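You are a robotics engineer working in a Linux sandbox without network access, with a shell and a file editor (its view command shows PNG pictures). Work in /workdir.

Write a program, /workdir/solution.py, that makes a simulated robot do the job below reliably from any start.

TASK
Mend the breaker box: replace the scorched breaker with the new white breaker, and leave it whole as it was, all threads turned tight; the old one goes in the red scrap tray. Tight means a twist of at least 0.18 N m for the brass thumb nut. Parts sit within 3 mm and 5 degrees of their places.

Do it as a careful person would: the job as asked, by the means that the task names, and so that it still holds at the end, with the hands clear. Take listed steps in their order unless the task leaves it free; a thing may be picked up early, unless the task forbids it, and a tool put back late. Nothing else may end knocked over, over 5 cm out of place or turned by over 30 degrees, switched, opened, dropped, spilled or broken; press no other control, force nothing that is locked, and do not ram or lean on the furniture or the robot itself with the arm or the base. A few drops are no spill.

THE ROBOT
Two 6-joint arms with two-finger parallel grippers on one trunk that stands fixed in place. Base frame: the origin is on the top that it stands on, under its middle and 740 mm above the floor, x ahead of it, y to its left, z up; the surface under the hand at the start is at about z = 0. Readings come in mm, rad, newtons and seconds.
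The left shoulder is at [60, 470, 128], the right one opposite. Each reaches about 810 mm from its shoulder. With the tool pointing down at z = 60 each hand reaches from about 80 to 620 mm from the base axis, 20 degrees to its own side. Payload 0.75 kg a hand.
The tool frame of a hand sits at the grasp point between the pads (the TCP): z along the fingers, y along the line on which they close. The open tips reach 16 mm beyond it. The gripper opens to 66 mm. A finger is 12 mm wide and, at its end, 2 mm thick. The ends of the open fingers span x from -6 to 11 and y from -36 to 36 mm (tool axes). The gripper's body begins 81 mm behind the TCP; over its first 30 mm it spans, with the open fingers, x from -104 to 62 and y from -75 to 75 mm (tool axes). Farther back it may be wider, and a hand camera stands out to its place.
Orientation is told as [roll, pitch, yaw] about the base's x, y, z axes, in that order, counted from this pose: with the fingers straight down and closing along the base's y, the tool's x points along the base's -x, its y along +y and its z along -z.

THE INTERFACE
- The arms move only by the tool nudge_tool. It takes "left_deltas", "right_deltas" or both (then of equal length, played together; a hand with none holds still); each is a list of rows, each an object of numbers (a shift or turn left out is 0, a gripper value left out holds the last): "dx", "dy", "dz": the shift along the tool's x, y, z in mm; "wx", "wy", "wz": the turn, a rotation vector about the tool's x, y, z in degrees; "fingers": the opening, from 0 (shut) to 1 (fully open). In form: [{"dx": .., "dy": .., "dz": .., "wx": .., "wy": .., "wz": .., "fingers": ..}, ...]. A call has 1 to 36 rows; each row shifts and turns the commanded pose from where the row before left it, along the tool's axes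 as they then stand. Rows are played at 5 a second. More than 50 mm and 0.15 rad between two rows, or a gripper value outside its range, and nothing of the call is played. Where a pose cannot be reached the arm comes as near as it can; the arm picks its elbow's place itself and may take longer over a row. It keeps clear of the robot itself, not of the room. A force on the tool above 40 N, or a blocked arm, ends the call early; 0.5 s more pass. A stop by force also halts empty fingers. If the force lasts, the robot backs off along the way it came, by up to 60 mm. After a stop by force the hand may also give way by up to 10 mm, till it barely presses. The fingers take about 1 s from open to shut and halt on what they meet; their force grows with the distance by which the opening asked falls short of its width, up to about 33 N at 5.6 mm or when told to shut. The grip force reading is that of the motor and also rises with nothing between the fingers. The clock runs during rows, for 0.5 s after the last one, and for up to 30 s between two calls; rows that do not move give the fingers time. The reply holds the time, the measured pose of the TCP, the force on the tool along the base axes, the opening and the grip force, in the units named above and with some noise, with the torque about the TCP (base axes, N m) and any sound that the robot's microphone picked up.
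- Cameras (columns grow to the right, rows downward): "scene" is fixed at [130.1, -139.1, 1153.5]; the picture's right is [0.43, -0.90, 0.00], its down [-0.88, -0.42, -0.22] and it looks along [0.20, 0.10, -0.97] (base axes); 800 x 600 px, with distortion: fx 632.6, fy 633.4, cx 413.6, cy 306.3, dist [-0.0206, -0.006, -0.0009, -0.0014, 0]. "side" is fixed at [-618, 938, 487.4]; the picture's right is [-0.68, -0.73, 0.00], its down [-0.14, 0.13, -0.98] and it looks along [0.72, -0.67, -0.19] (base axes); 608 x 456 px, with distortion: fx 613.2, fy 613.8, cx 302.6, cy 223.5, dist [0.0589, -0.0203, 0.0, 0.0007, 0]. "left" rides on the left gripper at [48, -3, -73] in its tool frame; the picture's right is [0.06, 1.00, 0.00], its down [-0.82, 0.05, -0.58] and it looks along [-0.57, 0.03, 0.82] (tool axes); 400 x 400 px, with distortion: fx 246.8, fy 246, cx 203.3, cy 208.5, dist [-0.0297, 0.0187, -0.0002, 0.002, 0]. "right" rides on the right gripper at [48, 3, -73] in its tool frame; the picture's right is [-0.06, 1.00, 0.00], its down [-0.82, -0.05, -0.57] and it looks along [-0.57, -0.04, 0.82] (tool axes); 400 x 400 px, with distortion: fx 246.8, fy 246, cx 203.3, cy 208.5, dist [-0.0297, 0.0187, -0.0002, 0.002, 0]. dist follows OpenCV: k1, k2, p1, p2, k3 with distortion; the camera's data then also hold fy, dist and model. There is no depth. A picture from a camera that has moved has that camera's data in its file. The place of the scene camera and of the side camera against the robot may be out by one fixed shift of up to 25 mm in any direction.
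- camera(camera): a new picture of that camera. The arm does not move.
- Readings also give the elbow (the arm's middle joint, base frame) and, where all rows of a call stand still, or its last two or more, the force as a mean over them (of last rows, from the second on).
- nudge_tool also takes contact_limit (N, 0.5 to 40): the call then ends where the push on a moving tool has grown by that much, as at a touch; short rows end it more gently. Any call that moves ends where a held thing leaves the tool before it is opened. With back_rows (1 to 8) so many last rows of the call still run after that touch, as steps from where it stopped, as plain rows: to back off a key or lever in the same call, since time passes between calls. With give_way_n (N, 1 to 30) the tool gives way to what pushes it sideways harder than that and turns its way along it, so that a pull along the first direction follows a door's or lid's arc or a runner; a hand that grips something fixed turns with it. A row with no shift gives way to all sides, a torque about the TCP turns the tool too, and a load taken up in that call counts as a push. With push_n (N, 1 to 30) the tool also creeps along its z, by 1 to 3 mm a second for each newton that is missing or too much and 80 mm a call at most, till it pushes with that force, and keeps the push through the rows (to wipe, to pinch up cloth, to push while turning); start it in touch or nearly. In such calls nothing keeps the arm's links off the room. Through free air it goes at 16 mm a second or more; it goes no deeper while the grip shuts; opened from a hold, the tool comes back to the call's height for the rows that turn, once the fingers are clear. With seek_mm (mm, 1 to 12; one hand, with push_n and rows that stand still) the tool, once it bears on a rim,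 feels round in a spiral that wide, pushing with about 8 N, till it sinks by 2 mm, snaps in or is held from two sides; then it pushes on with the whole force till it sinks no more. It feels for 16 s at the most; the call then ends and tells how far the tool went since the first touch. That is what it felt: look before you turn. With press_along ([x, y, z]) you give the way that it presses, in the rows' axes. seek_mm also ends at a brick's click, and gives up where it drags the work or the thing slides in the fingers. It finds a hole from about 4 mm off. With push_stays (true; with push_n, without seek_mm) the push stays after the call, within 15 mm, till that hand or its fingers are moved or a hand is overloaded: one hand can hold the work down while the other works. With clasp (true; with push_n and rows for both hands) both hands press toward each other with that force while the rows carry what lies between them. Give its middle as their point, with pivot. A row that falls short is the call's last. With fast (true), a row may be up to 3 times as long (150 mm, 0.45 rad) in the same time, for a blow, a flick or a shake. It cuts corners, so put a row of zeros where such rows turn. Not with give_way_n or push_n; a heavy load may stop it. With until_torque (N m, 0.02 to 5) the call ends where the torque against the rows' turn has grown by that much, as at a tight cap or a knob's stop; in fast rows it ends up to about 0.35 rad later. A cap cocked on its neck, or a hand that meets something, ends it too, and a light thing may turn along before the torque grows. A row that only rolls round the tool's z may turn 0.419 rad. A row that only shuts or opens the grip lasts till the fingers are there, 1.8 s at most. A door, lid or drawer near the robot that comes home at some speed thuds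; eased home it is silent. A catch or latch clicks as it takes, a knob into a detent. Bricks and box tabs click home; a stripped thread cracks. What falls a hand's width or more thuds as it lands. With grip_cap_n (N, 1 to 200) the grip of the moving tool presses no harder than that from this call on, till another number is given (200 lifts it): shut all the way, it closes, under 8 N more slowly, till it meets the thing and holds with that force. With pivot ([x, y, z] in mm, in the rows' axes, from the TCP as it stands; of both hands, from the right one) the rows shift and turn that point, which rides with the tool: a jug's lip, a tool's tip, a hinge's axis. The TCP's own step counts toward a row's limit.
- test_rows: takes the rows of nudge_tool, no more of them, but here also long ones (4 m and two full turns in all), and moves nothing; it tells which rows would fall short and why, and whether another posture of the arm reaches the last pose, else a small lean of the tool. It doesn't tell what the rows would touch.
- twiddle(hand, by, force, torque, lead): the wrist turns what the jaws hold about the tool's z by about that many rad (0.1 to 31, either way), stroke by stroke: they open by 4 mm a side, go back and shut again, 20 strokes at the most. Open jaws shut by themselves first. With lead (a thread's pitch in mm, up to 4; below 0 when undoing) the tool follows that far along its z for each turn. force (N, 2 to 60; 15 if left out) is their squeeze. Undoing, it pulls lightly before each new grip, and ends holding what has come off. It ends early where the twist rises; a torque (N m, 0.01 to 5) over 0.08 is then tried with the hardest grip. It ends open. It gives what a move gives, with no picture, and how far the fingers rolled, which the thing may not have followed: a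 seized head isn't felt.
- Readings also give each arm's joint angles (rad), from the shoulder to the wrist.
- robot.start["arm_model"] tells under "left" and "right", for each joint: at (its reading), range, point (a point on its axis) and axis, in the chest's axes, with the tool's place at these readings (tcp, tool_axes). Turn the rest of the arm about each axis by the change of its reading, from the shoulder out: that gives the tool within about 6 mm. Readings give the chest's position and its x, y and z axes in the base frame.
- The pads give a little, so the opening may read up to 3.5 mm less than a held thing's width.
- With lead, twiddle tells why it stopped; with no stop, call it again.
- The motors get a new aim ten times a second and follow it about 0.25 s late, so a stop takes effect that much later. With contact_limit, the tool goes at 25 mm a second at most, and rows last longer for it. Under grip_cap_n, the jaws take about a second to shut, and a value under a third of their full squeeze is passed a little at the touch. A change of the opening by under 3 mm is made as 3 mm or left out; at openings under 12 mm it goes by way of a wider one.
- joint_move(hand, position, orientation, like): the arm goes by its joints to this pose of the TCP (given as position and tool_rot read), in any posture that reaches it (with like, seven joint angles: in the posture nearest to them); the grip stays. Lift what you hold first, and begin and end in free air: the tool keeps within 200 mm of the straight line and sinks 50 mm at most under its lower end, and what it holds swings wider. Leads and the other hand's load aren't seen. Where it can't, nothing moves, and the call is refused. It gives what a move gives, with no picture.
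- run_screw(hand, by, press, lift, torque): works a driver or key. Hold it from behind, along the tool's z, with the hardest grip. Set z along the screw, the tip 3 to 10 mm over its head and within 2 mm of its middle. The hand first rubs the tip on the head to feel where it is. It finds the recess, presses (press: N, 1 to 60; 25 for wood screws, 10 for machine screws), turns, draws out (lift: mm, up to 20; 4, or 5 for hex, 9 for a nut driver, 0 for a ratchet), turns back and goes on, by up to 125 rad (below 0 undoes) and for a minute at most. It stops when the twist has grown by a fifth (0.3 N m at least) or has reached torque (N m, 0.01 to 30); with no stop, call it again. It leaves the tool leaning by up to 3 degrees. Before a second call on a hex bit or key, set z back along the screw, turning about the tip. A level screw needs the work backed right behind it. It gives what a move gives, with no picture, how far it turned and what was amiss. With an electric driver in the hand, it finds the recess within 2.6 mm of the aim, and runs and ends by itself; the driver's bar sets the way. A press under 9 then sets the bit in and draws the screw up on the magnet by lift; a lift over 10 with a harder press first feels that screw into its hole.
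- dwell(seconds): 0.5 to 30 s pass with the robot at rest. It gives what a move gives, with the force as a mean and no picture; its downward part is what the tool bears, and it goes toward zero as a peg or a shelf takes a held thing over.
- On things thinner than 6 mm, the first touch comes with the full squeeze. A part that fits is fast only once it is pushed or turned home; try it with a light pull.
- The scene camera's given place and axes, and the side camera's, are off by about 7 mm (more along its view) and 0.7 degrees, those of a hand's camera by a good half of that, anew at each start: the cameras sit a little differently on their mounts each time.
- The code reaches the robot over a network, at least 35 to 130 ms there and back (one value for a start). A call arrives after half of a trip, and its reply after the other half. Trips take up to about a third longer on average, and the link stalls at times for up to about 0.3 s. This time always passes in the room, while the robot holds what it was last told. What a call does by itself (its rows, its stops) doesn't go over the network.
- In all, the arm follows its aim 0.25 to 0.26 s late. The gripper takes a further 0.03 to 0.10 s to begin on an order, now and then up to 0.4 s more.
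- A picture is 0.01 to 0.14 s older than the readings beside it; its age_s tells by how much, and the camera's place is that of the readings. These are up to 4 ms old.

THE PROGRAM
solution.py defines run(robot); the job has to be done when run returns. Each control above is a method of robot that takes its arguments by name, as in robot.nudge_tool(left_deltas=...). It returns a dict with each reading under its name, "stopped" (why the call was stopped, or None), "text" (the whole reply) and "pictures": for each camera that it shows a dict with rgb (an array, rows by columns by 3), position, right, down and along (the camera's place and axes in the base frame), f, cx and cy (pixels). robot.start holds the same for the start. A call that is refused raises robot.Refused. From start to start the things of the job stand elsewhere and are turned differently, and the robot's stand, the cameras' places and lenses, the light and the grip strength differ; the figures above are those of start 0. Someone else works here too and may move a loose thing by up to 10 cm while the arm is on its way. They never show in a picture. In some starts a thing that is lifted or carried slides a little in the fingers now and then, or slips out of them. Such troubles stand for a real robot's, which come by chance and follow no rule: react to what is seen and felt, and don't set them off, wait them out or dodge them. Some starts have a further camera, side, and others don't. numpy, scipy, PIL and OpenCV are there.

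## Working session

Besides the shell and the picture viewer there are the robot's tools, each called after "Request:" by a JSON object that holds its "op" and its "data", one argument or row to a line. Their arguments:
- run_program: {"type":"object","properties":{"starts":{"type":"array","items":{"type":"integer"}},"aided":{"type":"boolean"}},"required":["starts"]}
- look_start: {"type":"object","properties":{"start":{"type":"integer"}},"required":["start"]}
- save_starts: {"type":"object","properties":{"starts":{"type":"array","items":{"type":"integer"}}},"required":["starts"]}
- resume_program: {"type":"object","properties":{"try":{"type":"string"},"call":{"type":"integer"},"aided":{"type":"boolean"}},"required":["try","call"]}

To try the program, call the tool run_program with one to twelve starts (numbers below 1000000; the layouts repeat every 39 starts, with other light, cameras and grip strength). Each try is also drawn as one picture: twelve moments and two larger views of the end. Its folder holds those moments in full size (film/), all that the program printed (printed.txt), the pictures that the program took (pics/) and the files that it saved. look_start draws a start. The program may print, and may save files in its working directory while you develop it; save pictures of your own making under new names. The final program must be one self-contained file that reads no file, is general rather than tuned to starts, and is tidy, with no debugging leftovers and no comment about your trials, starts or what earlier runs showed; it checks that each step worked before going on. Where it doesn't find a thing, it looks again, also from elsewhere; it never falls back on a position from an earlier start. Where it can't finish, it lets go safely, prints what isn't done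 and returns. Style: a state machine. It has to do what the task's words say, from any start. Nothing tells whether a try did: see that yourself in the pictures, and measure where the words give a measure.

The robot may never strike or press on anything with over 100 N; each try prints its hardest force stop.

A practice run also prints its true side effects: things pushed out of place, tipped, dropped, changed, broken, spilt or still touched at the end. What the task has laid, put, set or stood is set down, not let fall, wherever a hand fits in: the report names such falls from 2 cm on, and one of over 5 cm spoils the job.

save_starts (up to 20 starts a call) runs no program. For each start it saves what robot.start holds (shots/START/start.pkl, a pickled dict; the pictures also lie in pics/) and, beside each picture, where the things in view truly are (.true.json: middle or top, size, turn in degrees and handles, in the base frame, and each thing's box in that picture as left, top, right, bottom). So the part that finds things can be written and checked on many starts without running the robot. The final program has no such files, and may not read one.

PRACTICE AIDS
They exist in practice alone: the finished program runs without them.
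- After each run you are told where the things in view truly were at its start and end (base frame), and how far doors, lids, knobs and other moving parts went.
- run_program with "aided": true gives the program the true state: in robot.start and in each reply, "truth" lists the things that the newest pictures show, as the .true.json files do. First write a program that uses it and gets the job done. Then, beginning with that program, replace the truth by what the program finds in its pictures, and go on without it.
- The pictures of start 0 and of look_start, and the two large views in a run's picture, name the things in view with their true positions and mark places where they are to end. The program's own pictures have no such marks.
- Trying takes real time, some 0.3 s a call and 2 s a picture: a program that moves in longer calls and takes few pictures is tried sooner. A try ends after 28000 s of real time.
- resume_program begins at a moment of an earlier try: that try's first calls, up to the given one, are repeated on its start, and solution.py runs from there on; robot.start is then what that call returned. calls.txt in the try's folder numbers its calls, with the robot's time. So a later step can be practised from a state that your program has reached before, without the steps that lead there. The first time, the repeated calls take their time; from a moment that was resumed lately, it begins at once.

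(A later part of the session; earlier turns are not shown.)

```bash
cd /workdir; ls; ls dev runs; wc -l dev/*.py; cat dev/head.py dev/geom.py dev/vis.py
```

```text
__pycache__
dev
pics
runs
shots
solution.py
start0
tmp
dev:
ba.py
bx.sh
dv.py
e1.py
e2.py
e3.py
fing.py
geom.py
hand.py
head.py
kin0.py
lib0.py
mont.py
params.pkl
pm.py
rec.py
vis.py
xl.py

runs:
003_start0
004_start1
004_start2
004_start5
005_start2
   36 dev/ba.py
   27 dev/dv.py
   13 dev/e1.py
   36 dev/e2.py
   21 dev/e3.py
   68 dev/fing.py
   78 dev/geom.py
  228 dev/hand.py
    7 dev/head.py
   21 dev/kin0.py
   42 dev/lib0.py
   13 dev/mont.py
   27 dev/pm.py
   11 dev/rec.py
  248 dev/vis.py
   25 dev/xl.py
  901 total
import math

import cv2
import numpy as np
from scipy.optimize import least_squares
from scipy.spatial.transform import Rotation

# --------------------------------------------------------------------------
# Poses: 4 x 4 matrices in mm.  A twist is [shift, rotation vector].
# --------------------------------------------------------------------------
TOOL_DOWN = np.diag([-1.0, 1.0, -1.0])


def pose(place=(0, 0, 0), axes=None):
    T = np.eye(4)
    T[:3, 3] = place
    if axes is not None:
        T[:3, :3] = axes
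    return T


def turn(vector):
    return Rotation.from_rotvec(vector).as_matrix()


def turn_vector(axes):
    return Rotation.from_matrix(axes).as_rotvec()


def flat(x, y, z, yaw=0.0):
    """Pose of a level thing; yaw in degrees."""
    return pose((x, y, z), turn((0, 0, math.radians(yaw))))


def hand_pose(x, y, z, yaw, pitch=0.0):
    """Tool pose with the fingers down; a pitch above 0 points the camera more steeply down."""
    return flat(x, y, z, yaw) @ pose(axes=turn((0, math.radians(pitch), 0)) @ TOOL_DOWN)


def inv(T):
    return pose(-T[:3, :3].T @ T[:3, 3], T[:3, :3].T)


def apply(T, points):
    return np.asarray(points, float) @ T[:3, :3].T + T[:3, 3]


def from_twist(v):
    return pose(v[:3], turn(v[3:]))


def to_twist(T):
    return np.r_[T[:3, 3], turn_vector(T[:3, :3])]


def shifted(T, dx=0.0, dy=0.0, dz=0.0):
    """T moved along the axes of the frame that it is given in."""
    return pose((dx, dy, dz)) @ T


def yaw_of(T):
    return math.degrees(math.atan2(T[1, 0] - T[0, 1], T[0, 0] + T[1, 1]))


def tilt_of(T):
    return math.degrees(math.acos(np.clip(T[2, 2], -1, 1)))


def levelled(T, z=None):
    return flat(T[0, 3], T[1, 3], T[2, 3] if z is None else z, yaw_of(T))


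def wrap(degrees, period=360.0):
    return (degrees + period / 2) % period - period / 2


def spread(shift, angle):
    """Standard deviations of a twist, from mm and degrees."""
    return np.r_[np.broadcast_to(shift, 3), np.radians(np.broadcast_to(angle, 3))]


def unit(vectors):
    return vectors / np.maximum(np.linalg.norm(vectors, axis=-1, keepdims=True), 1e-9)


# --------------------------------------------------------------------------
# Seeing: the edges of a solid are fitted to the edges of a picture.
# --------------------------------------------------------------------------
class Solid:
    """A rigid thing of blocks (x0, x1, y0, y1, z0, z1, colour) and upright drums (x, y, r, z0, z1, colour)."""

    def __init__(self, blocks=(), drums=(), pitch=3.0, counts=None):
        self.blocks, self.drums = list(blocks), list(drums)
        self.low = np.array([b[0:6:2] for b in blocks], float).reshape(-1, 3)
        self.high = np.array([b[1:6:2] for b in blocks], float).reshape(-1, 3)
        self.colours = np.array([part[-1] for part in self.blocks + self.drums], float)
        points, tangents = [], []
        self.counts = []
        for low, high in zip(self.low, self.high):
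            for axis in range(3):
                length = high[axis] - low[axis]
                count = int(length / min(pitch, 1.0 + length / 12)) if length > 2.5 else 0
                if counts is not None:
                    count = counts[len(self.counts)]
                self.counts.append(count)
                for corner in ((0, 0), (0, 1), (1, 0), (1, 1)):
                    edge = np.tile(np.where(np.insert(corner, axis, 0), high, low), (count, 1))
                    edge[:, axis] += length * (np.arange(count) + 0.5) / max(count, 1)
                    points.append(edge)
                    tangents.append(np.tile(np.eye(3)[axis], (count, 1)))
        for x, y, radius, z0, z1, _ in drums:
            count = 48 if radius > 5.5 else 12
            angle = np.arange(count) * 2 * math.pi / count
            for z in (z0, z1):
                points.append(np.c_[x + radius * np.cos(angle), y + radius * np.sin(angle), np.full(count, z)])
                tangents.append(np.c_[-np.sin(angle), np.cos(angle), np.zeros(count)])
        self.points, self.tangents = np.vstack(points), np.vstack(tangents)

    def cast(self, eye, rays):
        """For each ray: its parameter at the first hit (inf for none), the colour and the axis of the face."""
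        rays = np.where(np.abs(rays) < 1e-9, 1e-9, rays)
        one, other = (self.low - eye) / rays[:, None], (self.high - eye) / rays[:, None]
        enter, leave = np.minimum(one, other), np.maximum(one, other).min(2)
        faces, enter = [enter.argmax(2)], enter.max(2)
        hits = [np.where((enter < leave) & (enter > 0), enter, np.inf)]
        for x, y, radius, z0, z1, _ in self.drums:
            offset = eye[:2] - (x, y)
            a, b = (rays[:, :2] ** 2).sum(1), rays[:, :2] @ offset
            square = b * b - a * (offset @ offset - radius ** 2)
            root = np.sqrt(np.maximum(square, 0))
            one, other = (z0 - eye[2]) / rays[:, 2], (z1 - eye[2]) / rays[:, 2]
            cap, wall = np.minimum(one, other), (-b - root) / a
            enter, leave = np.maximum(cap, wall), np.minimum(np.maximum(one, other), (-b + root) / a)
            hits.append(np.where((square > 0) & (enter < leave) & (enter > 0), enter, np.inf)[:, None])
            faces.append(np.where(cap > wall, 2, 0)[:, None])
        hits, faces = np.hstack(hits), np.hstack(faces)
        row, first = np.arange(len(rays)), hits.argmin(1)
        return hits[row, first], self.colours[first], faces[row, first]


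def joined(*placed):
    """One solid of several (solid, shift)."""
    blocks, drums = [], []
    for solid, (x, y, z) in placed:
        blocks += [(b[0] + x, b[1] + x, b[2] + y, b[3] + y, b[4] + z, b[5] + z, b[6]) for b in solid.blocks]
        drums += [(d[0] + x, d[1] + y, d[2], d[3] + z, d[4] + z, d[5]) for d in solid.drums]
    return Solid(blocks, drums)


class View:
    """One picture, with the place of its camera in the frame that poses of things are given in."""

    def __init__(self, picture, camera=None):
        self.rgb = picture["rgb"]
        self.smooth = cv2.GaussianBlur(self.rgb.astype(np.float32), (0, 0), 0.6)
        self.focal = np.array([picture["f"], picture.get("fy", picture["f"])])
        self.centre = np.array([picture["cx"], picture["cy"]])
        self.dist = np.array(picture.get("dist", np.zeros(5)), float)
        axes = Rotation.from_matrix(np.array([picture[k] for k in ("right", "down", "along")]).T).as_matrix()
        self.camera = pose(picture["position"], axes) if camera is None else camera
        self.free = np.zeros(self.rgb.shape[:2], np.uint8)
        self.free[4:-4, 4:-4] = 1

    def project(self, points):
        local = apply(inv(self.camera), points)
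        x, y = np.clip(local[:, :2] / np.maximum(local[:, 2:], 1.0), -2, 2).T
        k1, k2, p1, p2 = self.dist[:4]
        square = x * x + y * y
        gain = 1 + k1 * square + k2 * square ** 2
        bent = np.c_[x * gain + 2 * p1 * x * y + p2 * (square + 2 * x * x),
                     y * gain + 2 * p2 * x * y + p1 * (square + 2 * y * y)]
        return np.where(local[:, 2:] > 5, bent * self.focal + self.centre, -1000.0)

    def rays(self, pixels):
        matrix = np.array([[self.focal[0], 0, self.centre[0]], [0, self.focal[1], self.centre[1]], [0, 0, 1]])
        plane = cv2.undistortPoints(np.asarray(pixels, float).reshape(-1, 1, 2), matrix, self.dist)[:, 0]
        return np.c_[plane, np.ones(len(plane))] @ self.camera[:3, :3].T

    def on_level(self, pixels, z):
        rays, eye = self.rays(pixels), self.camera[:3, 3]
        return eye + rays * ((z - eye[2]) / rays[:, 2:])

    def sees(self, pixels):
        column, row = np.round(pixels).astype(int).T
        rows, columns = self.free.shape
        return self.free[np.clip(row, 0, rows - 1), np.clip(column, 0, columns - 1)] > 0

    def colours_at(self, pixels):
        pixels = pixels.astype(np.float32)
        return cv2.remap(self.smooth, pixels[..., 0], pixels[..., 1], cv2.INTER_LINEAR,
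                         borderMode=cv2.BORDER_REPLICATE)

    def normals(self, points, tangents):
        pixels = self.project(points)
        along = unit(self.project(points + 0.1 * tangents) - pixels)
        return pixels, along[:, ::-1] * (1, -1)

    def steps(self, pixels, normals, reach):
        """Colour steps across the edges: offsets along the normals, the step and the mean brightness there."""
        offsets = np.arange(-reach - 1, reach + 1.01, 0.5)
        line = pixels[:, None] + offsets[:, None] * normals[:, None]
        along = (normals[:, ::-1] * (1, -1))[:, None]
        profile = sum(self.colours_at(line + k * along) for k in (-1.2, 0, 1.2)) / 3
        return offsets[1:-1], profile[:, 2:] - profile[:, :-2], profile[:, 1:-1].mean(2)


class Outline:
    """Those edge points of a solid that a view should show, with the colour step expected across each."""

    def __init__(self, view, solid, T, others=(), ground=None):
        scene = [(solid, T)] + list(others)
        points, tangents = apply(T, solid.points), solid.tangents @ T[:3, :3].T
        eye = view.camera[:3, 3]
        index = np.flatnonzero(view.sees(view.project(points)))
        rays = points[index] - eye
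        index = index[self.look(scene, eye, rays)[0] > 1 - 0.25 / np.linalg.norm(rays, axis=1)]
        rays = points[index] - eye
        distance = np.linalg.norm(rays, axis=1, keepdims=True)
        across = np.cross(tangents[index], unit(rays))
        clear = np.linalg.norm(across, axis=1) > 0.3
        across = unit(across) * 1.3 * distance / view.focal[0]
        (near0, colour0, face0), (near1, colour1, face1) = (self.look(scene, eye, rays + k * across) for k in (-1, 1))
        for near, colour in ((near0, colour0), (near1, colour1)):
            colour[np.isinf(near)] = np.nan if ground is None else ground
        step = colour1 - colour0
        coloured = np.linalg.norm(step, axis=1) > 45
        gap = np.abs(np.minimum(near0, 9) - np.minimum(near1, 9)) * distance[:, 0]
        keep = clear & (coloured | (face0 != face1) | (gap > 12) | np.isnan(step[:, 0]))
        self.index = index[keep]
        self.points, self.tangents = solid.points[self.index], solid.tangents[self.index]
        pixels, normals = view.normals(points[self.index], tangents[self.index])
        side = np.sign(((view.project(points[self.index] + across[keep]) - pixels) * normals).sum(1))
        lit = np.where((face0 == 2)[:, None], colour0, 0.6 * colour0), np.where((face1 == 2)[:, None], colour1, 0.6 * colour1)
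        sure = (np.linalg.norm(lit[1] - lit[0], axis=1) > 60) & ((step * (lit[1] - lit[0])).sum(1) >= 0)
        self.step = np.where(sure[:, None], unit(np.nan_to_num(lit[1] - lit[0])), 0)[keep] * side[:, None]
        self.sure = sure[keep]

    @staticmethod
    def look(scene, eye, rays):
        near, colour, face = np.full(len(rays), np.inf), np.zeros((len(rays), 3)), np.full(len(rays), 2)
        for solid, T in scene:
            hit = solid.cast(apply(inv(T), eye), rays @ T[:3, :3])
            nearer = hit[0] < near
            near[nearer], colour[nearer], face[nearer] = (value[nearer] for value in hit)
        return near, colour, face

    def place(self, view, T):
        return view.normals(apply(T, self.points), self.tangents @ T[:3, :3].T)

    def strength(self, view, pixels, normals, reach):
        """How much each place along each normal looks like the expected edge."""
        offsets, steps, brightness = view.steps(pixels, normals, reach)
        size = np.linalg.norm(steps, axis=2)
        agrees = (steps * self.step[:, None]).sum(2) / np.maximum(size, 1e-6)
        weight = np.where(self.sure[:, None], np.clip(0.6 + agrees, 0, 1), 0.8)
        return offsets, size, weight / (brightness + 40)

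    def edges(self, view, T, reach):
        """Up to three picture edges near each point: pixels, normals, their offsets and their worth."""
        pixels, normals = self.place(view, T)
        offsets, size, gain = self.strength(view, pixels, normals, reach)
        before, here, after = size[:, :-2], size[:, 1:-1], size[:, 2:]
        worth = np.clip((here * gain[:, 1:-1] - 0.02) / 0.08, 0, 1) * ((here >= before) & (here > after))
        best = np.argsort(-worth * (1 + here / 1000) * (1 - 0.3 * np.abs(offsets[1:-1]) / reach), axis=1)[:, :3]
        place = offsets[1:-1] + 0.25 * (before - after) / np.minimum(before - 2 * here + after, -1e-6)
        return pixels, normals, np.take_along_axis(place, best, 1), np.take_along_axis(worth, best, 1)


class Fit:
    """A fitted pose; share is the part of the expected edge points found, error the twist's standard deviation."""

    def __init__(self, T, share=0.0, count=0, error=None):
        self.pose, self.share, self.count = T, share, count
        self.error = np.full(6, np.inf) if error is None else error


def fit(view, solid, T, doubt, others=(), ground=None, reaches=(8, 5, 3, 2), pivot=None, prior=None):
    """Refine the pose T of a solid.  It is believed to lie at prior (or T), within doubt: a twist about pivot."""
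    prior = T if prior is None else prior
    pivot = prior if pivot is None else pivot
    carried = inv(pivot) @ prior
    twist = to_twist(inv(pivot) @ T @ inv(carried))
    probes = np.diag(spread(0.01, 0.005))
    for reach in reaches:
        outline = Outline(view, solid, T, others, ground)
        if len(outline.points) < 10:
            return Fit(T)
        pixels, normals, offsets, worth = outline.edges(view, T, reach)

        def moved(v):
            return ((view.project(apply(pivot @ from_twist(v) @ carried, outline.points)) - pixels) * normals).sum(1)

        slope = np.stack([(moved(twist + probe) - moved(twist)) / probe.sum() for probe in probes], 1)
        for width in np.geomspace(0.6 * reach, max(0.2 * reach, 0.6), 5):
            misses = offsets - moved(twist)[:, None]
            weights = worth / (1 + (misses / width) ** 2) ** 2
            row, choice = np.arange(len(misses)), weights.argmax(1)
            miss, weight = misses[row, choice], weights[row, choice] / (1.5 * width) ** 2
            normal = slope.T @ (slope * weight[:, None]) + np.diag(doubt ** -2.0)
            twist = twist + np.linalg.solve(normal, slope.T @ (weight * miss) - twist / doubt ** 2)
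        T = pivot @ from_twist(twist) @ carried
    found = (np.abs(miss) < 0.9) & (worth[row, choice] > 0.1)
    return Fit(T, found.mean(), int(found.sum()), np.sqrt(np.diag(np.linalg.inv(normal))))


def search(view, solid, guesses, reach, others=(), ground=None, keep=3):
    """Slide each guessed pose over the picture by up to reach pixels; the best (score, pose, pixel shift)."""
    scale = cv2.GaussianBlur(view.smooth, (0, 0), 1.0)
    gain = (view.free / (scale.mean(2) + 40))[..., None].astype(np.float32)
    pad = reach + 1
    slopes = [np.pad(cv2.Sobel(scale, cv2.CV_32F, *order) * gain / 8, ((pad, pad), (pad, pad), (0, 0)))
              for order in ((1, 0), (0, 1))]
    results = []
    for T in guesses:
        outline = Outline(view, solid, T, others, ground)
        if len(outline.points) < 10:
            continue
        pixels, normals = outline.place(view, T)
        score = np.zeros((2 * reach + 1,) * 2, np.float32)
        chosen = np.unique(np.linspace(0, len(pixels) - 1, 260).astype(int))
        for k in chosen:
            column, row = np.round(pixels[k]).astype(int) + 1
            window = np.s_[row:row + 2 * reach + 1, column:column + 2 * reach + 1]
            step = np.float32(normals[k, 0]) * slopes[0][window] + np.float32(normals[k, 1]) * slopes[1][window]
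            if outline.sure[k]:
                score += np.clip(step @ outline.step[k].astype(np.float32), -0.02, 0.05)
            else:
                score += 0.5 * np.minimum(np.abs(step).max(2), 0.05)
        row, column = np.unravel_index(score.argmax(), score.shape)
        results.append((score.max() / (len(chosen) + 20) / 0.05, T, pixels.mean(0), np.array([column, row]) - reach))
    return sorted(results, key=lambda result: -result[0])[:keep]
```

```bash
cd /workdir; cat dev/hand.py dev/xl.py dev/bx.sh dev/rec.py
```

```text
# --------------------------------------------------------------------------
# Moving: a hand with soft joints whose readings are corrected by its camera.
# --------------------------------------------------------------------------
FULL_OPENING = 66.0
TIP = 16.0                                    # the fingertips lie this far beyond the TCP
FINGER_EDGES = (((9.3, 1.9, 15.9), (14.3, 12.7, -8.8), 14),      # outline of one finger; y from its pad
                ((9.3, -0.1, 15.9), (-0.5, -0.1, 15.9), 6),
                ((-0.5, -0.1, 15.9), (-21.2, 5.7, -40.8), 22))
FINGER_HULL = np.array([(10.5, -1, 17), (-2, -1, 17), (-27, 6, -50), (-27, 60, -50), (20, 60, -50), (20, 28, -32)])
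MOUNTS = {"left": pose((48, -3, -73), turn((-0.4902, -0.4611, 1.4598))),
          "right": pose((48, 3, -73), turn((-0.4691, -0.4983, 1.5745)))}
JOINTS = [0, 1, 3, 4, 5, 6]
JOINT_PLAY = np.radians([0.12, 0.65, 0.42, 0.08, 0.25, 0.22])    # how far a joint trails its aim, at first guess
JOINT_STILL = np.radians([0.025, 0.03, 0.04, 0.1, 0.07, 0.12])   # smaller corrections are left out


class Trouble(Exception):
    """A step did not work."""


class Kinematics:
    def __init__(self, start, side):
        model, chest = start["arm_model"][side], pose(start["chest position"], np.array(start["chest axes"]).T)
        self.at, self.range = np.array(model["at"])[JOINTS], np.array(model["range"])[JOINTS]
        self.points = apply(chest, model["point"])[JOINTS]
        self.axes = unit(np.array(model["axis"])[JOINTS] @ chest[:3, :3].T)
        self.tool = chest @ pose(model["tcp"], Rotation.from_matrix(np.array(model["tool_axes"]).T).as_matrix())
        self.shoulder = self.points[1]

    def forward(self, angles):
        T, axes, points = np.eye(4), [], []
        for axis, point, spin in zip(self.axes, self.points, turn(self.axes * (angles - self.at)[:, None])):
            axes.append(T[:3, :3] @ axis)
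            points.append(apply(T, point))
            T = T @ pose(point - spin @ point, spin)
        T = T @ self.tool
        return T, np.hstack([np.cross(axes, T[:3, 3] - np.array(points)), axes]).T

    def inverse(self, goal, angles):
        """Joint angles near the given ones for a tool pose, or None."""
        for _ in range(40):
            T, slope = self.forward(angles)
            miss = np.r_[goal[:3, 3] - T[:3, 3], turn_vector(goal[:3, :3] @ T[:3, :3].T)]
            if np.abs(miss / spread(0.01, 0.002)).max() < 1:
                return angles
            step = np.linalg.lstsq(slope, miss, rcond=None)[0]
            angles = angles + step * min(1.0, 0.35 / np.abs(step).max())
        return None

    def within(self, angles, margin=0.03):
        return angles is not None and bool(((angles > self.range[:, 0] + margin) & (angles < self.range[:, 1] - margin)).all())


class Hand:
    def __init__(self, robot, side):
        self.robot, self.side = robot, side
        self.arm = Kinematics(robot.start, side)
        self.mount = MOUNTS[side]
        self.shift, self.tilt = np.zeros(3), np.eye(3)       # true pose against the read one
        self.width_offset = 0.0
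        self.lag = {1: JOINT_PLAY.copy(), -1: -JOINT_PLAY}   # aim less angle, for each way a joint goes
        self.read(robot.start)
        self.aim = self.angles.copy()

    def read(self, reply):
        self.reply = reply
        axes = Rotation.from_euler("xyz", reply[self.side + "_tool_rot"]).as_matrix() @ TOOL_DOWN
        self.reading = pose(reply[self.side + "_position"], axes)
        rounded = np.array(reply[self.side + "_joint angles"])[JOINTS]
        exact = self.arm.inverse(self.reading, rounded)
        self.angles = rounded if exact is None else exact
        self.width = reply[self.side + "_grip_width"] + self.width_offset
        self.force = np.array(reply[self.side + "_contact_force"])

    @property
    def pose(self):
        return pose(self.reading[:3, 3] + self.shift, self.tilt @ self.reading[:3, :3])

    def as_read(self, T):
        return pose(T[:3, 3] - self.shift, self.tilt.T @ T[:3, :3])

    def correct(self, true_pose):
        self.shift = true_pose[:3, 3] - self.reading[:3, 3]
        self.tilt = true_pose[:3, :3] @ self.reading[:3, :3].T

    def lose_aim(self):
        """After a call that chose its own way the aim is not known; it is taken to be where the arm is."""
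        self.aim = self.angles + (self.lag[1] + self.lag[-1]) / 2

    def call(self, rows, **options):
        self.read(self.robot.nudge_tool(**{self.side + "_deltas": rows}, **options))
        return self.reply["stopped"] or next((key for key in self.reply if "out of reach" in key), None)

    def way_to(self, goal, start, step, angle_step=5.5):
        """Joint angles along the straight way between two read poses, turning round the side that the wrist allows."""
        spin = turn_vector(goal[:3, :3] @ start[:3, :3].T)
        line = goal[:3, 3] - start[:3, 3]
        size = np.linalg.norm(spin)
        for spin in (spin, spin * (1 - 2 * math.pi / size)) if size > 0.5 else (spin,):
            count = max(1, math.ceil(np.linalg.norm(line) / step), math.ceil(np.degrees(np.linalg.norm(spin)) / angle_step))
            way = [self.angles]
            for part in np.arange(1, count + 1) / count:
                way.append(self.arm.inverse(pose(start[:3, 3] + part * line, turn(part * spin) @ start[:3, :3]), way[-1]))
                if not self.arm.within(way[-1]):
                    break
            else:
                return way[1:]
        return None

    def move(self, goal, step=35.0, opening=None, rest=0, free=True, **options):
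        """Go straight to a true pose, each joint's aim leading by its play.  Returns why it stopped early, or None."""
        way = self.way_to(self.as_read(goal), self.reading, step)
        if way is None:
            raise Trouble("the %s hand cannot reach %s" % (self.side, np.round(goal[:3, 3])))
        before, at, going = self.angles, self.angles, np.zeros(6)
        command, rows = self.arm.forward(self.aim)[0], []
        for angles in way:
            moving = np.abs(angles - at) > JOINT_STILL
            going, at = np.where(moving, np.sign(angles - at), going), np.where(moving, angles, at)
            self.aim = np.where(moving, angles + np.where(going > 0, self.lag[1], self.lag[-1]), self.aim)
            new = self.arm.forward(self.aim)[0]
            rows += self.rows_for(inv(command) @ new)
            command = new
        if opening is not None:
            rows[0]["fingers"] = float(np.clip(opening / FULL_OPENING, 0, 1))
        rows += [{"dx": 0.0}] * rest
        for first in range(0, len(rows), 36):
            stop = self.call(rows[first:first + 36], **options)
            if stop:
                self.lose_aim()
                return stop
        if free:
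            self.learn_play(going, self.angles - before)
        return None

    @staticmethod
    def rows_for(change):
        twist = to_twist(change)
        if np.linalg.norm(twist[:3]) > 48 or np.linalg.norm(twist[3:]) > 0.145:
            half = from_twist(twist / 2)
            return Hand.rows_for(half) + Hand.rows_for(inv(half) @ change)
        return [dict(zip(("dx", "dy", "dz", "wx", "wy", "wz"), np.r_[twist[:3], np.degrees(twist[3:])].tolist()))]

    def learn_play(self, going, gone):
        lag = self.aim - self.angles
        for j in np.flatnonzero(going):
            way = int(going[j])
            change = lag[j] - self.lag[way][j]
            if abs(gone[j]) > 0.05:
                self.lag[way][j] += change
                self.lag[-way][j] += change
            elif gone[j] * way > JOINT_STILL[j] or gone[j] * way < -0.003:
                self.lag[way][j] += 0.7 * change
            else:
                self.lag[way][j] += change + 0.1 * way * JOINT_PLAY[j]
            half = (self.lag[1][j] - self.lag[-1][j]) / 2
            self.lag[-way][j] = self.lag[way][j] - 2 * way * np.clip(half, 0.3 * JOINT_PLAY[j], 1.6 * JOINT_PLAY[j])

    def miss(self, goal, point=(0, 0, 0)):
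        """How far a point of the tool is from where the goal would put it, and the turn left in degrees."""
        now = self.pose
        return apply(goal, point) - apply(now, point), np.degrees(turn_vector(goal[:3, :3] @ now[:3, :3].T))

    def settle(self, goal, across=1.0, height=1.5, angle=0.7, point=(0, 0, 0), tries=10, **options):
        """Move until the readings are within these limits of the goal; tells whether they are."""
        for _ in range(tries):
            shift, spin = self.miss(goal, point)
            if np.hypot(*shift[:2]) <= across and abs(shift[2]) <= height and np.linalg.norm(spin) <= angle:
                return True
            stop = self.move(goal, **options)
            if stop:
                raise Trouble("the %s hand was stopped: %s" % (self.side, stop))
        return False

    def grip(self, opening, rest=2, **options):
        return self.call([{"fingers": float(np.clip(opening / FULL_OPENING, 0, 1))}] + [{"dx": 0.0}] * rest, **options)

    def look(self):
        picture = self.robot.camera(camera=self.side)["pictures"][self.side]
        view = View(picture, self.pose @ self.mount)
        for side in (-1, 1):
            hull = view.project(apply(self.pose, (FINGER_HULL + (0, self.width / 2, 0)) * (1, side, 1)))
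            cv2.fillConvexPoly(view.free, cv2.convexHull(np.round(hull).astype(np.int32)), 0)
        return view

    def find_camera(self):
        """Fit the camera's place on the hand to the outline of the fingers at two openings."""
        shots = []
        for opening in (24.0, FULL_OPENING):
            self.grip(opening)
            shots.append((View(self.robot.camera(camera=self.side)["pictures"][self.side]), self.width - self.width_offset))
        parts = [np.linspace(0.15, 0.9, count)[:, None] for *_, count in FINGER_EDGES]
        line = np.vstack([np.add(a, part * np.subtract(b, a)) for (a, b, _), part in zip(FINGER_EDGES, parts)])
        along = np.vstack([np.tile(unit(np.subtract(b, a)), (count, 1)) for a, b, count in FINGER_EDGES])

        def both(points, width=0.0):
            return np.vstack([(points + (0, width / 2, 0)) * (1, side, 1) for side in (-1, 1)])

        def outline(view, width, v):
            view.camera = pose(v[:3] + MOUNTS[self.side][:3, 3], turn(v[3:6]) @ MOUNTS[self.side][:3, :3])
            pixels, normals = view.normals(both(line, width + v[6]), both(along))
            inside = view.project(both(np.tile((-3.0, 10.0, -10.0), (len(line), 1)), width))
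            return pixels, normals * np.sign(((pixels - inside) * normals).sum(1, keepdims=True))

        doubt, v = np.r_[spread(3.5, 0.25), 0.5], np.zeros(7)
        for reach in (30, 20, 10, 4, 2):
            edges = []
            for view, width in shots:
                pixels, normals = outline(view, width, v)
                offsets, steps, brightness = view.steps(pixels, normals, reach)
                rise = np.maximum(steps.mean(2), 0)
                peak = offsets[(rise / (brightness + 10)).argmax(1)]
                weight = rise ** 4 * (np.abs(offsets - peak[:, None]) < 2.1) + 1e-9
                edges.append((pixels + normals * ((weight @ offsets) / weight.sum(1))[:, None], normals))

            def misses(v):
                return np.concatenate([((outline(*shot, v)[0] - found) * normals).sum(1)
                                       for shot, (found, normals) in zip(shots, edges)])

            width = max(0.4, reach / 8)
            v = least_squares(lambda v: np.r_[misses(v) / width, 0.5 * v / doubt], v, loss="cauchy", x_scale=doubt).x
        if (np.abs(misses(v)) < 0.7).mean() < 0.7:
            return False
        outline(*shots[0], v)
        self.mount, self.width_offset = shots[0][0].camera, v[6]
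        return True


# dev: experiment layer
import pickle
np.set_printoptions(precision=2,suppress=True,linewidth=200)
BOX=flat(318,-45,0)
def align(view,solid,T,reach=45,ground=None,others=()):
    C=view.camera; G=[C@pose(axes=turn((0,0,math.radians(a))))@inv(C)@T for a in(-4,0,4)]
    best=None
    for sc,Tg,c,d in search(view,solid,G,reach,others,ground,keep=2):
        a,b=unit(view.rays([c,c+d])); Tg=pose(C[:3,3])@pose(axes=turn(np.cross(a,b)))@pose(-C[:3,3])@Tg
        f=fit(view,solid,Tg,spread(10,4),others,ground,reaches=(10,8,5,3,2,2))
        if best is None or f.share>best.share: best=f
    return best
def fix(H,solid,wide=False,others=()):
    v=H.look(); f=align(v,solid,BOX,others=others) if wide else fit(v,solid,BOX,spread(3,1.5),others,pivot=H.pose)
    if f.share>.4:
        G=BOX@inv(f.pose); H.correct(G@H.pose); v.camera=G@v.camera
    print('fix %.2f'%f.share,H.shift,np.degrees(turn_vector(H.tilt)))
    return v
def extra(rep): return {k:v for k,v in rep.items() if not k.startswith(('left_','right_','chest','right joints','left joints','text','pictures','truth'))}
def show(H,tag=''):
    T=H.pose; print(tag,T[:3,3],np.degrees(Rotation.from_matrix(T[:3,:3]@TOOL_DOWN).as_euler('xyz')),'f',H.force,'tq',H.reply[H.side+'_wrist_torque'],'w %.1f g %.1f'%(H.width,H.reply[H.side+'_grip_force']),extra(H.reply))
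def run(robot):
    robot=Rec(robot)
    try: main(robot)
    finally: robot.save()
#!/bin/bash
# build an experiment
cd /workdir; (cat dev/head.py dev/geom.py dev/vis.py dev/hand.py dev/pm.py; python3 -c "
import pickle; print('P.update(',{k:round(float(v),2) for k,v in pickle.load(open('dev/params.pkl','rb')).items()},')')"; cat dev/rec.py dev/xl.py $1) > solution.py; python3 -m py_compile solution.py
class Rec:
    """dev only: records every call"""
    def __init__(s, robot):
        s._r=robot; s.start=robot.start; s.Refused=robot.Refused; s.log=[dict(name='start',kw={},rep=robot.start)]; s.tag=''
    def __getattr__(s, n):
        f=getattr(s._r,n)
        def g(**kw):
            rep=f(**kw); s.log.append(dict(name=n,kw=kw,rep=rep,tag=s.tag)); return rep
        return g
    def save(s):
        pickle.dump(s.log,open('log.pkl','wb'))
```

```bash
cd /workdir; cat dev/pm.py dev/dv.py dev/e3.py dev/ba.py; python3 -c "
import pickle;print(pickle.load(open('dev/params.pkl','rb')))"
```

```text
# parametric models (dev)
GREY,WHITE,CREAM,SLATE,BROWN=(190,190,190),(215,215,215),(215,210,175),(130,130,135),(95,70,45)
RED,GREEN,BLUE,BLACK,BRASS,STEEL,MAT=(200,55,55),(55,125,60),(45,80,160),(50,50,50),(190,155,45),(165,165,165),(65,115,115)
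WOOD,PALE,ORANGE=(95,55,30),(170,135,95),(190,85,35)
P=dict(wx0=-23.5,wx1=23.5,wy=54.5,hx0=24.,hx1=48.,hy=56.,hz=88.,fx0=-48.,fx1=-42.,fy=22.,nz=68.,nx=22.5,sz=48.,tx0=-12.,tx1=-5.,ty=15.,tz=73.,sx0=16.,sx1=21.,sy=15.5,nr=12.5,nz0=3.,nz1=16.,ny=81.,sr=2.5,stz=90.,cz=73.,cz0=43.,bw=17.5,by=36.,
       kx=82.,ky=112.,kw=35.,kw2=40.,nr0=8.,kz=20.,casex=70.,casey=100.,hr=2.5,hx=31.,hyy=9.,scx=-31.,scy=9.,scr=3.2,bl=40.,bz0=0.)
def cover(p):
    z=p['cz'];t=z-3
    return [(-72,p['wx0'],-102,102,t,z,GREY),(p['wx1'],72,-102,102,t,z,GREY),(p['wx0'],p['wx1'],p['wy'],102,t,z,GREY),(p['wx0'],p['wx1'],-102,-p['wy'],t,z,GREY),
      (-72,-70.5,-102,102,p['cz0'],t,GREY),(70.5,72,-102,102,p['cz0'],t,GREY),(-70.5,70.5,100.5,102,p['cz0'],t,GREY),(-70.5,70.5,-102,-100.5,p['cz0'],t,GREY),
      (p['hx0'],p['hx1'],-p['hy'],p['hy'],z,p['hz'],GREY),(p['fx0'],p['fx1'],-p['fy'],p['fy'],z,91,GREY)],[]
def breaker(p,body,mark,holes=False):
    w=p['bw']
    B=[(-p['bl'],p['bl'],-w,w,p['bz0'],p['sz'],body),(-p['nx'],p['nx'],-w,w,p['sz'],p['nz'],body),(p['tx0'],p['tx1'],-p['ty'],p['ty'],p['nz'],p['tz'],mark)]
    if mark!=BLACK: B.append((p['sx0'],p['sx1'],-p['sy'],p['sy'],p['nz'],p['nz']+.1,mark))
    return B,[(p['hx'],s*p['hyy'],p['hr'],p['sz'],p['sz']+.1,BLACK) for s in(-1,1)] if holes else []
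def nut(p): return [],[(0,0,p['nr'],p['nz0'],p['nz1'],BRASS),(0,0,p['nr0'],0,p['nz0'],BRASS)]
def cleats(p):
    k=p['kw']
    j=p['kw2']
    return [(70,p['kx'],-j,j,12,p['kz'],PALE),(-p['kx'],-70,-j,j,12,p['kz'],PALE),(-k,k,100,p['ky'],12,p['kz'],PALE),(-k,k,-p['ky'],-100,12,p['kz'],PALE)],[]
def mv(m,x,y,z): return [(b[0]+x,b[1]+x,b[2]+y,b[3]+y,b[4]+z,b[5]+z,b[6]) for b in m[0]],[(d[0]+x,d[1]+y,d[2],d[3]+z,d[4]+z,d[5]) for d in m[1]]
def add(*ms): return sum((m[0] for m in ms),[]),sum((m[1] for m in ms),[])
def closed(p):
    return add(cover(p),mv(breaker(p,SLATE,RED),0,p['by'],20),mv(breaker(p,BROWN,BLACK),0,0,20),mv(breaker(p,CREAM,GREEN),0,-p['by'],20),mv(nut(p),0,p['ny'],73),mv(nut(p),0,-p['ny'],73),cleats(p),
      ([(-p['casex'],p['casex'],-p['casey'],p['casey'],12,45,WOOD)],[(0,s*p['ny'],p['sr'],85,p['stz'],STEEL) for s in(-1,1)]))
def newb(p): return breaker(p,WHITE,BLUE,True)
# dev helpers
import sys,pickle,os,glob,time
for _f in ('head','geom','vis'): exec(open(f'/workdir/dev/{_f}.py').read())
np.set_printoptions(precision=2,suppress=True,linewidth=200)
def rd(rep,side): return pose(rep[side+'_position'],Rotation.from_euler('xyz',rep[side+'_tool_rot']).as_matrix()@TOOL_DOWN)
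def shots(path):
    log=pickle.load(open(path,'rb')); last=log[0]['rep']; out=[]
    for i,l in enumerate(log[1:],1):
        if l['name']=='camera':
            side=l['kw']['camera']
            out.append(dict(i=i,side=side,tag=l.get('tag'),pic=l['rep']['pictures'][side],rep=last,truth=l['rep'].get('truth')))
        elif 'left_position' in l['rep']: last=l['rep']
    return out
def draw(view,items,sc=2,rot=True,txt=''):
    im=(255*(view.rgb[...,::-1]/255.)**.7).astype(np.uint8); im=cv2.resize(im,None,fx=sc,fy=sc,interpolation=cv2.INTER_CUBIC)
    for k,(solid,T) in enumerate(items):
        o=Outline(view,solid,T,[x for j,x in enumerate(items) if j!=k])
        if len(o.points)==0: continue
        px,n,off,w=o.edges(view,T,2); ok=((np.abs(off)<.9)&(w>.1)).any(1)
        for u,g in zip(px,ok): cv2.circle(im,tuple(int(round(((v+.5)*sc-.5)*16)) for v in u),16,(0,255,0) if g else (255,0,255),-1,cv2.LINE_AA,4)
    if rot and im.shape[0]==im.shape[1]: im=cv2.rotate(im,cv2.ROTATE_180)
    cv2.putText(im,txt,(4,16),0,.5,(0,255,255),1); return im
def mont(ims,cols,out='/workdir/tmp/a.png'):
    h=max(i.shape[0] for i in ims); w=max(i.shape[1] for i in ims)
    ims=[cv2.copyMakeBorder(i,0,h-i.shape[0],0,w-i.shape[1],0) for i in ims]
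    while len(ims)%cols: ims.append(np.zeros_like(ims[0]))
    cv2.imwrite(out,np.vstack([np.hstack(ims[i:i+cols]) for i in range(0,len(ims),cols)]))
def main(robot):
    A,L=Hand(robot,'right'),Hand(robot,'left'); S=Solid(*closed(P))
    L.move(shifted(L.pose,dz=260-L.pose[2,3])); L.move(hand_pose(260,330,260,-30))
    A.move(hand_pose(330,-230,200,70,15),rest=1); print(A.find_camera(),A.mount[:3,3],A.width_offset)
    fix(A,S,True)
    A.move(hand_pose(318,-126,135,90),opening=40,rest=1); fix(A,S)
    rng=np.random.default_rng(0)
    for k in range(8):
        G=hand_pose(*(np.array([318,-126,125])+rng.normal(size=3)*3),90+rng.normal()); n=len(robot.log); ok=A.settle(G,.4,1,.4,tries=15); print('settle',ok,len(robot.log)-n,*A.miss(G),np.degrees(A.lag[1]-A.lag[-1])/2)
    A.settle(hand_pose(318,-126,120,90),.4,1,.4); fix(A,S)
    robot.tag='roll'
    for k in range(3):
        A.call([{'wz':20.}]*3+[{'dx':0.}]); fix(A,S); show(A,'roll')
    A.call([{'wz':-20.}]*9+[{'dx':0.}]); fix(A,S)
    A.settle(hand_pose(318,-126,115,90),.4,1,.4); fix(A,S)
    G=hand_pose(318,-126,95,90)
    A.move(G,step=5); print(*A.miss(G)); A.settle(G,.5,1,.5); fix(A,S); show(A,'at nut')
    robot.tag='nut'
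    for k in range(6):
        rep=robot.twiddle(hand='right',by=-6.28,lead=-1.0,force=20,torque=0.5); A.read(rep); show(A,'tw'); fix(A,S)
    print(rep['text'][-600:])
exec(open('/workdir/dev/dv.py').read()); exec(open('/workdir/dev/pm.py').read())
if os.path.exists('/workdir/dev/params.pkl'): P.update(pickle.load(open('/workdir/dev/params.pkl','rb')))
def fmask(view,Tct,w):
    for s in(-1,1):
        Q=np.array([(10.5,-1,17.5),(-2,-1,17.5),(-27,6,-50),(-27,60,-50),(20,60,-50),(20,28,-32)],float); Q[:,1]=s*(Q[:,1]+w/2)
        cv2.fillConvexPoly(view.free,cv2.convexHull(np.round(view.project(apply(Tct,Q))).astype(np.int32)),0)
def align(view,solid,T,reach=45,ground=None,others=()):
    C=view.camera; G=[C@pose(axes=turn((0,0,math.radians(a))))@inv(C)@T for a in(-4,0,4)]
    best=None
    for sc,Tg,c,d in search(view,solid,G,reach,others,ground,keep=2):
        a,b=unit(view.rays([c,c+d])); Tg=pose(C[:3,3])@pose(axes=turn(np.cross(a,b)))@pose(-C[:3,3])@Tg
        f=fit(view,solid,Tg,spread(10,4),others,ground,reaches=(10,8,5,3,2,2))
        if best is None or f.share>best.share: best=f
    return best
def adjust(obs,names,iters=3,reach=2.5):
    """obs: list of dict(view, model(fn), T, others)"""
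    for it in range(iters):
        n=len(names); H=np.eye(n)*1.0; b=np.zeros(n); cache={}
        for o in obs:
            fn=o['model']
            if fn not in cache:
                S=Solid(*fn(P)); cache[fn]=(S,np.stack([(Solid(*fn({**P,k:P[k]+.01}),counts=S.counts).points-S.points)/.01 for k in names]))
            S,dP=cache[fn]; v=o['view']; oth=o.get('others',())
            f=fit(v,S,o['T'],spread(10,5),oth,reaches=(3,2)); o['T']=T=f.pose; o['share']=f.share
            if f.share<.35: continue
            ol=Outline(v,S,T,oth); px,nr,off,w=ol.edges(v,T,reach); sig=reach*.35
            ww=w/(1+(off/sig)**2)**2; r=np.arange(len(w)); c=ww.argmax(1); e=off[r,c]; ww=ww[r,c]/.25
            m=lambda Q:((v.project(Q)-px)*nr).sum(1)
            Jp=np.stack([m(apply(T@from_twist(d),ol.points))/d.sum() for d in np.diag(spread(.01,.005))],1)
            Jm=np.stack([m(apply(T,ol.points+.01*d[ol.index]))/.01 for d in dP],1)
            A=Jp.T@(Jp*ww[:,None])+np.diag(spread(10,5)**-2); B=Jp.T@(Jm*ww[:,None])
            H+=Jm.T@(Jm*ww[:,None])-B.T@np.linalg.solve(A,B); b+=Jm.T@(ww*e)-B.T@np.linalg.solve(A,Jp.T@(ww*e))
        d=np.linalg.solve(H,b)
        for k,x in zip(names,d): P[k]+=1.4*x
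    sd=np.sqrt(np.diag(np.linalg.inv(H)))
    print(' '.join('%s=%.2f%s'%(k,P[k],'' if s<.15 else '(%.1f)'%s) for k,s in zip(names,sd)),'| share',np.round(np.median([o['share'] for o in obs]),2))
{'wx0': np.float64(-24.014160647029435), 'wx1': np.float64(23.94809909289013), 'wy': np.float64(55.50609018631162), 'hx0': np.float64(24.430626259073136), 'hx1': np.float64(50.4015931880983), 'hy': np.float64(59.14979123043828), 'hz': np.float64(88.1640822352496), 'fx0': np.float64(-54.324959677130465), 'fx1': np.float64(-45.35120767531984), 'fy': np.float64(24.172230663171963), 'nz': np.float64(66.18319034418256), 'nx': np.float64(22.273514713938624), 'sz': np.float64(43.783637284556235), 'tx0': np.float64(-11.82922860480034), 'tx1': np.float64(-4.139738834331949), 'ty': np.float64(14.99496423371449), 'tz': np.float64(72.56297068378764), 'sx0': np.float64(16.120150281026973), 'sx1': np.float64(19.8838004304208), 'sy': np.float64(16.16179888062377), 'nr': np.float64(12.493113687306188), 'nz0': np.float64(3.377447757906193), 'nz1': np.float64(15.879505866397894), 'ny': np.float64(81.0602482074568), 'sr': np.float64(1.7861765742155413), 'stz': np.float64(90.00554811118911), 'cz': 73.0, 'cz0': np.float64(42.91680641298571), 'bw': 17.5, 'by': 36.0, 'kx': np.float64(82.49828843958238), 'ky': np.float64(113.00211451593104), 'kw': np.float64(35.48987233534495), 'kw2': np.float64(39.59315082018591), 'nr0': np.float64(7.398874182226227), 'kz': np.float64(18.314078260114698), 'casex': np.float64(69.78455310947012), 'casey': np.float64(99.81067663705109), 'hr': np.float64(2.629745838169037), 'hx': np.float64(31.23801079116223), 'hyy': np.float64(8.958059687160127), 'scx': -31.0, 'scy': 9.0, 'scr': 3.2, 'bl': np.float64(40.086810502806756), 'bz0': 0.0}
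```

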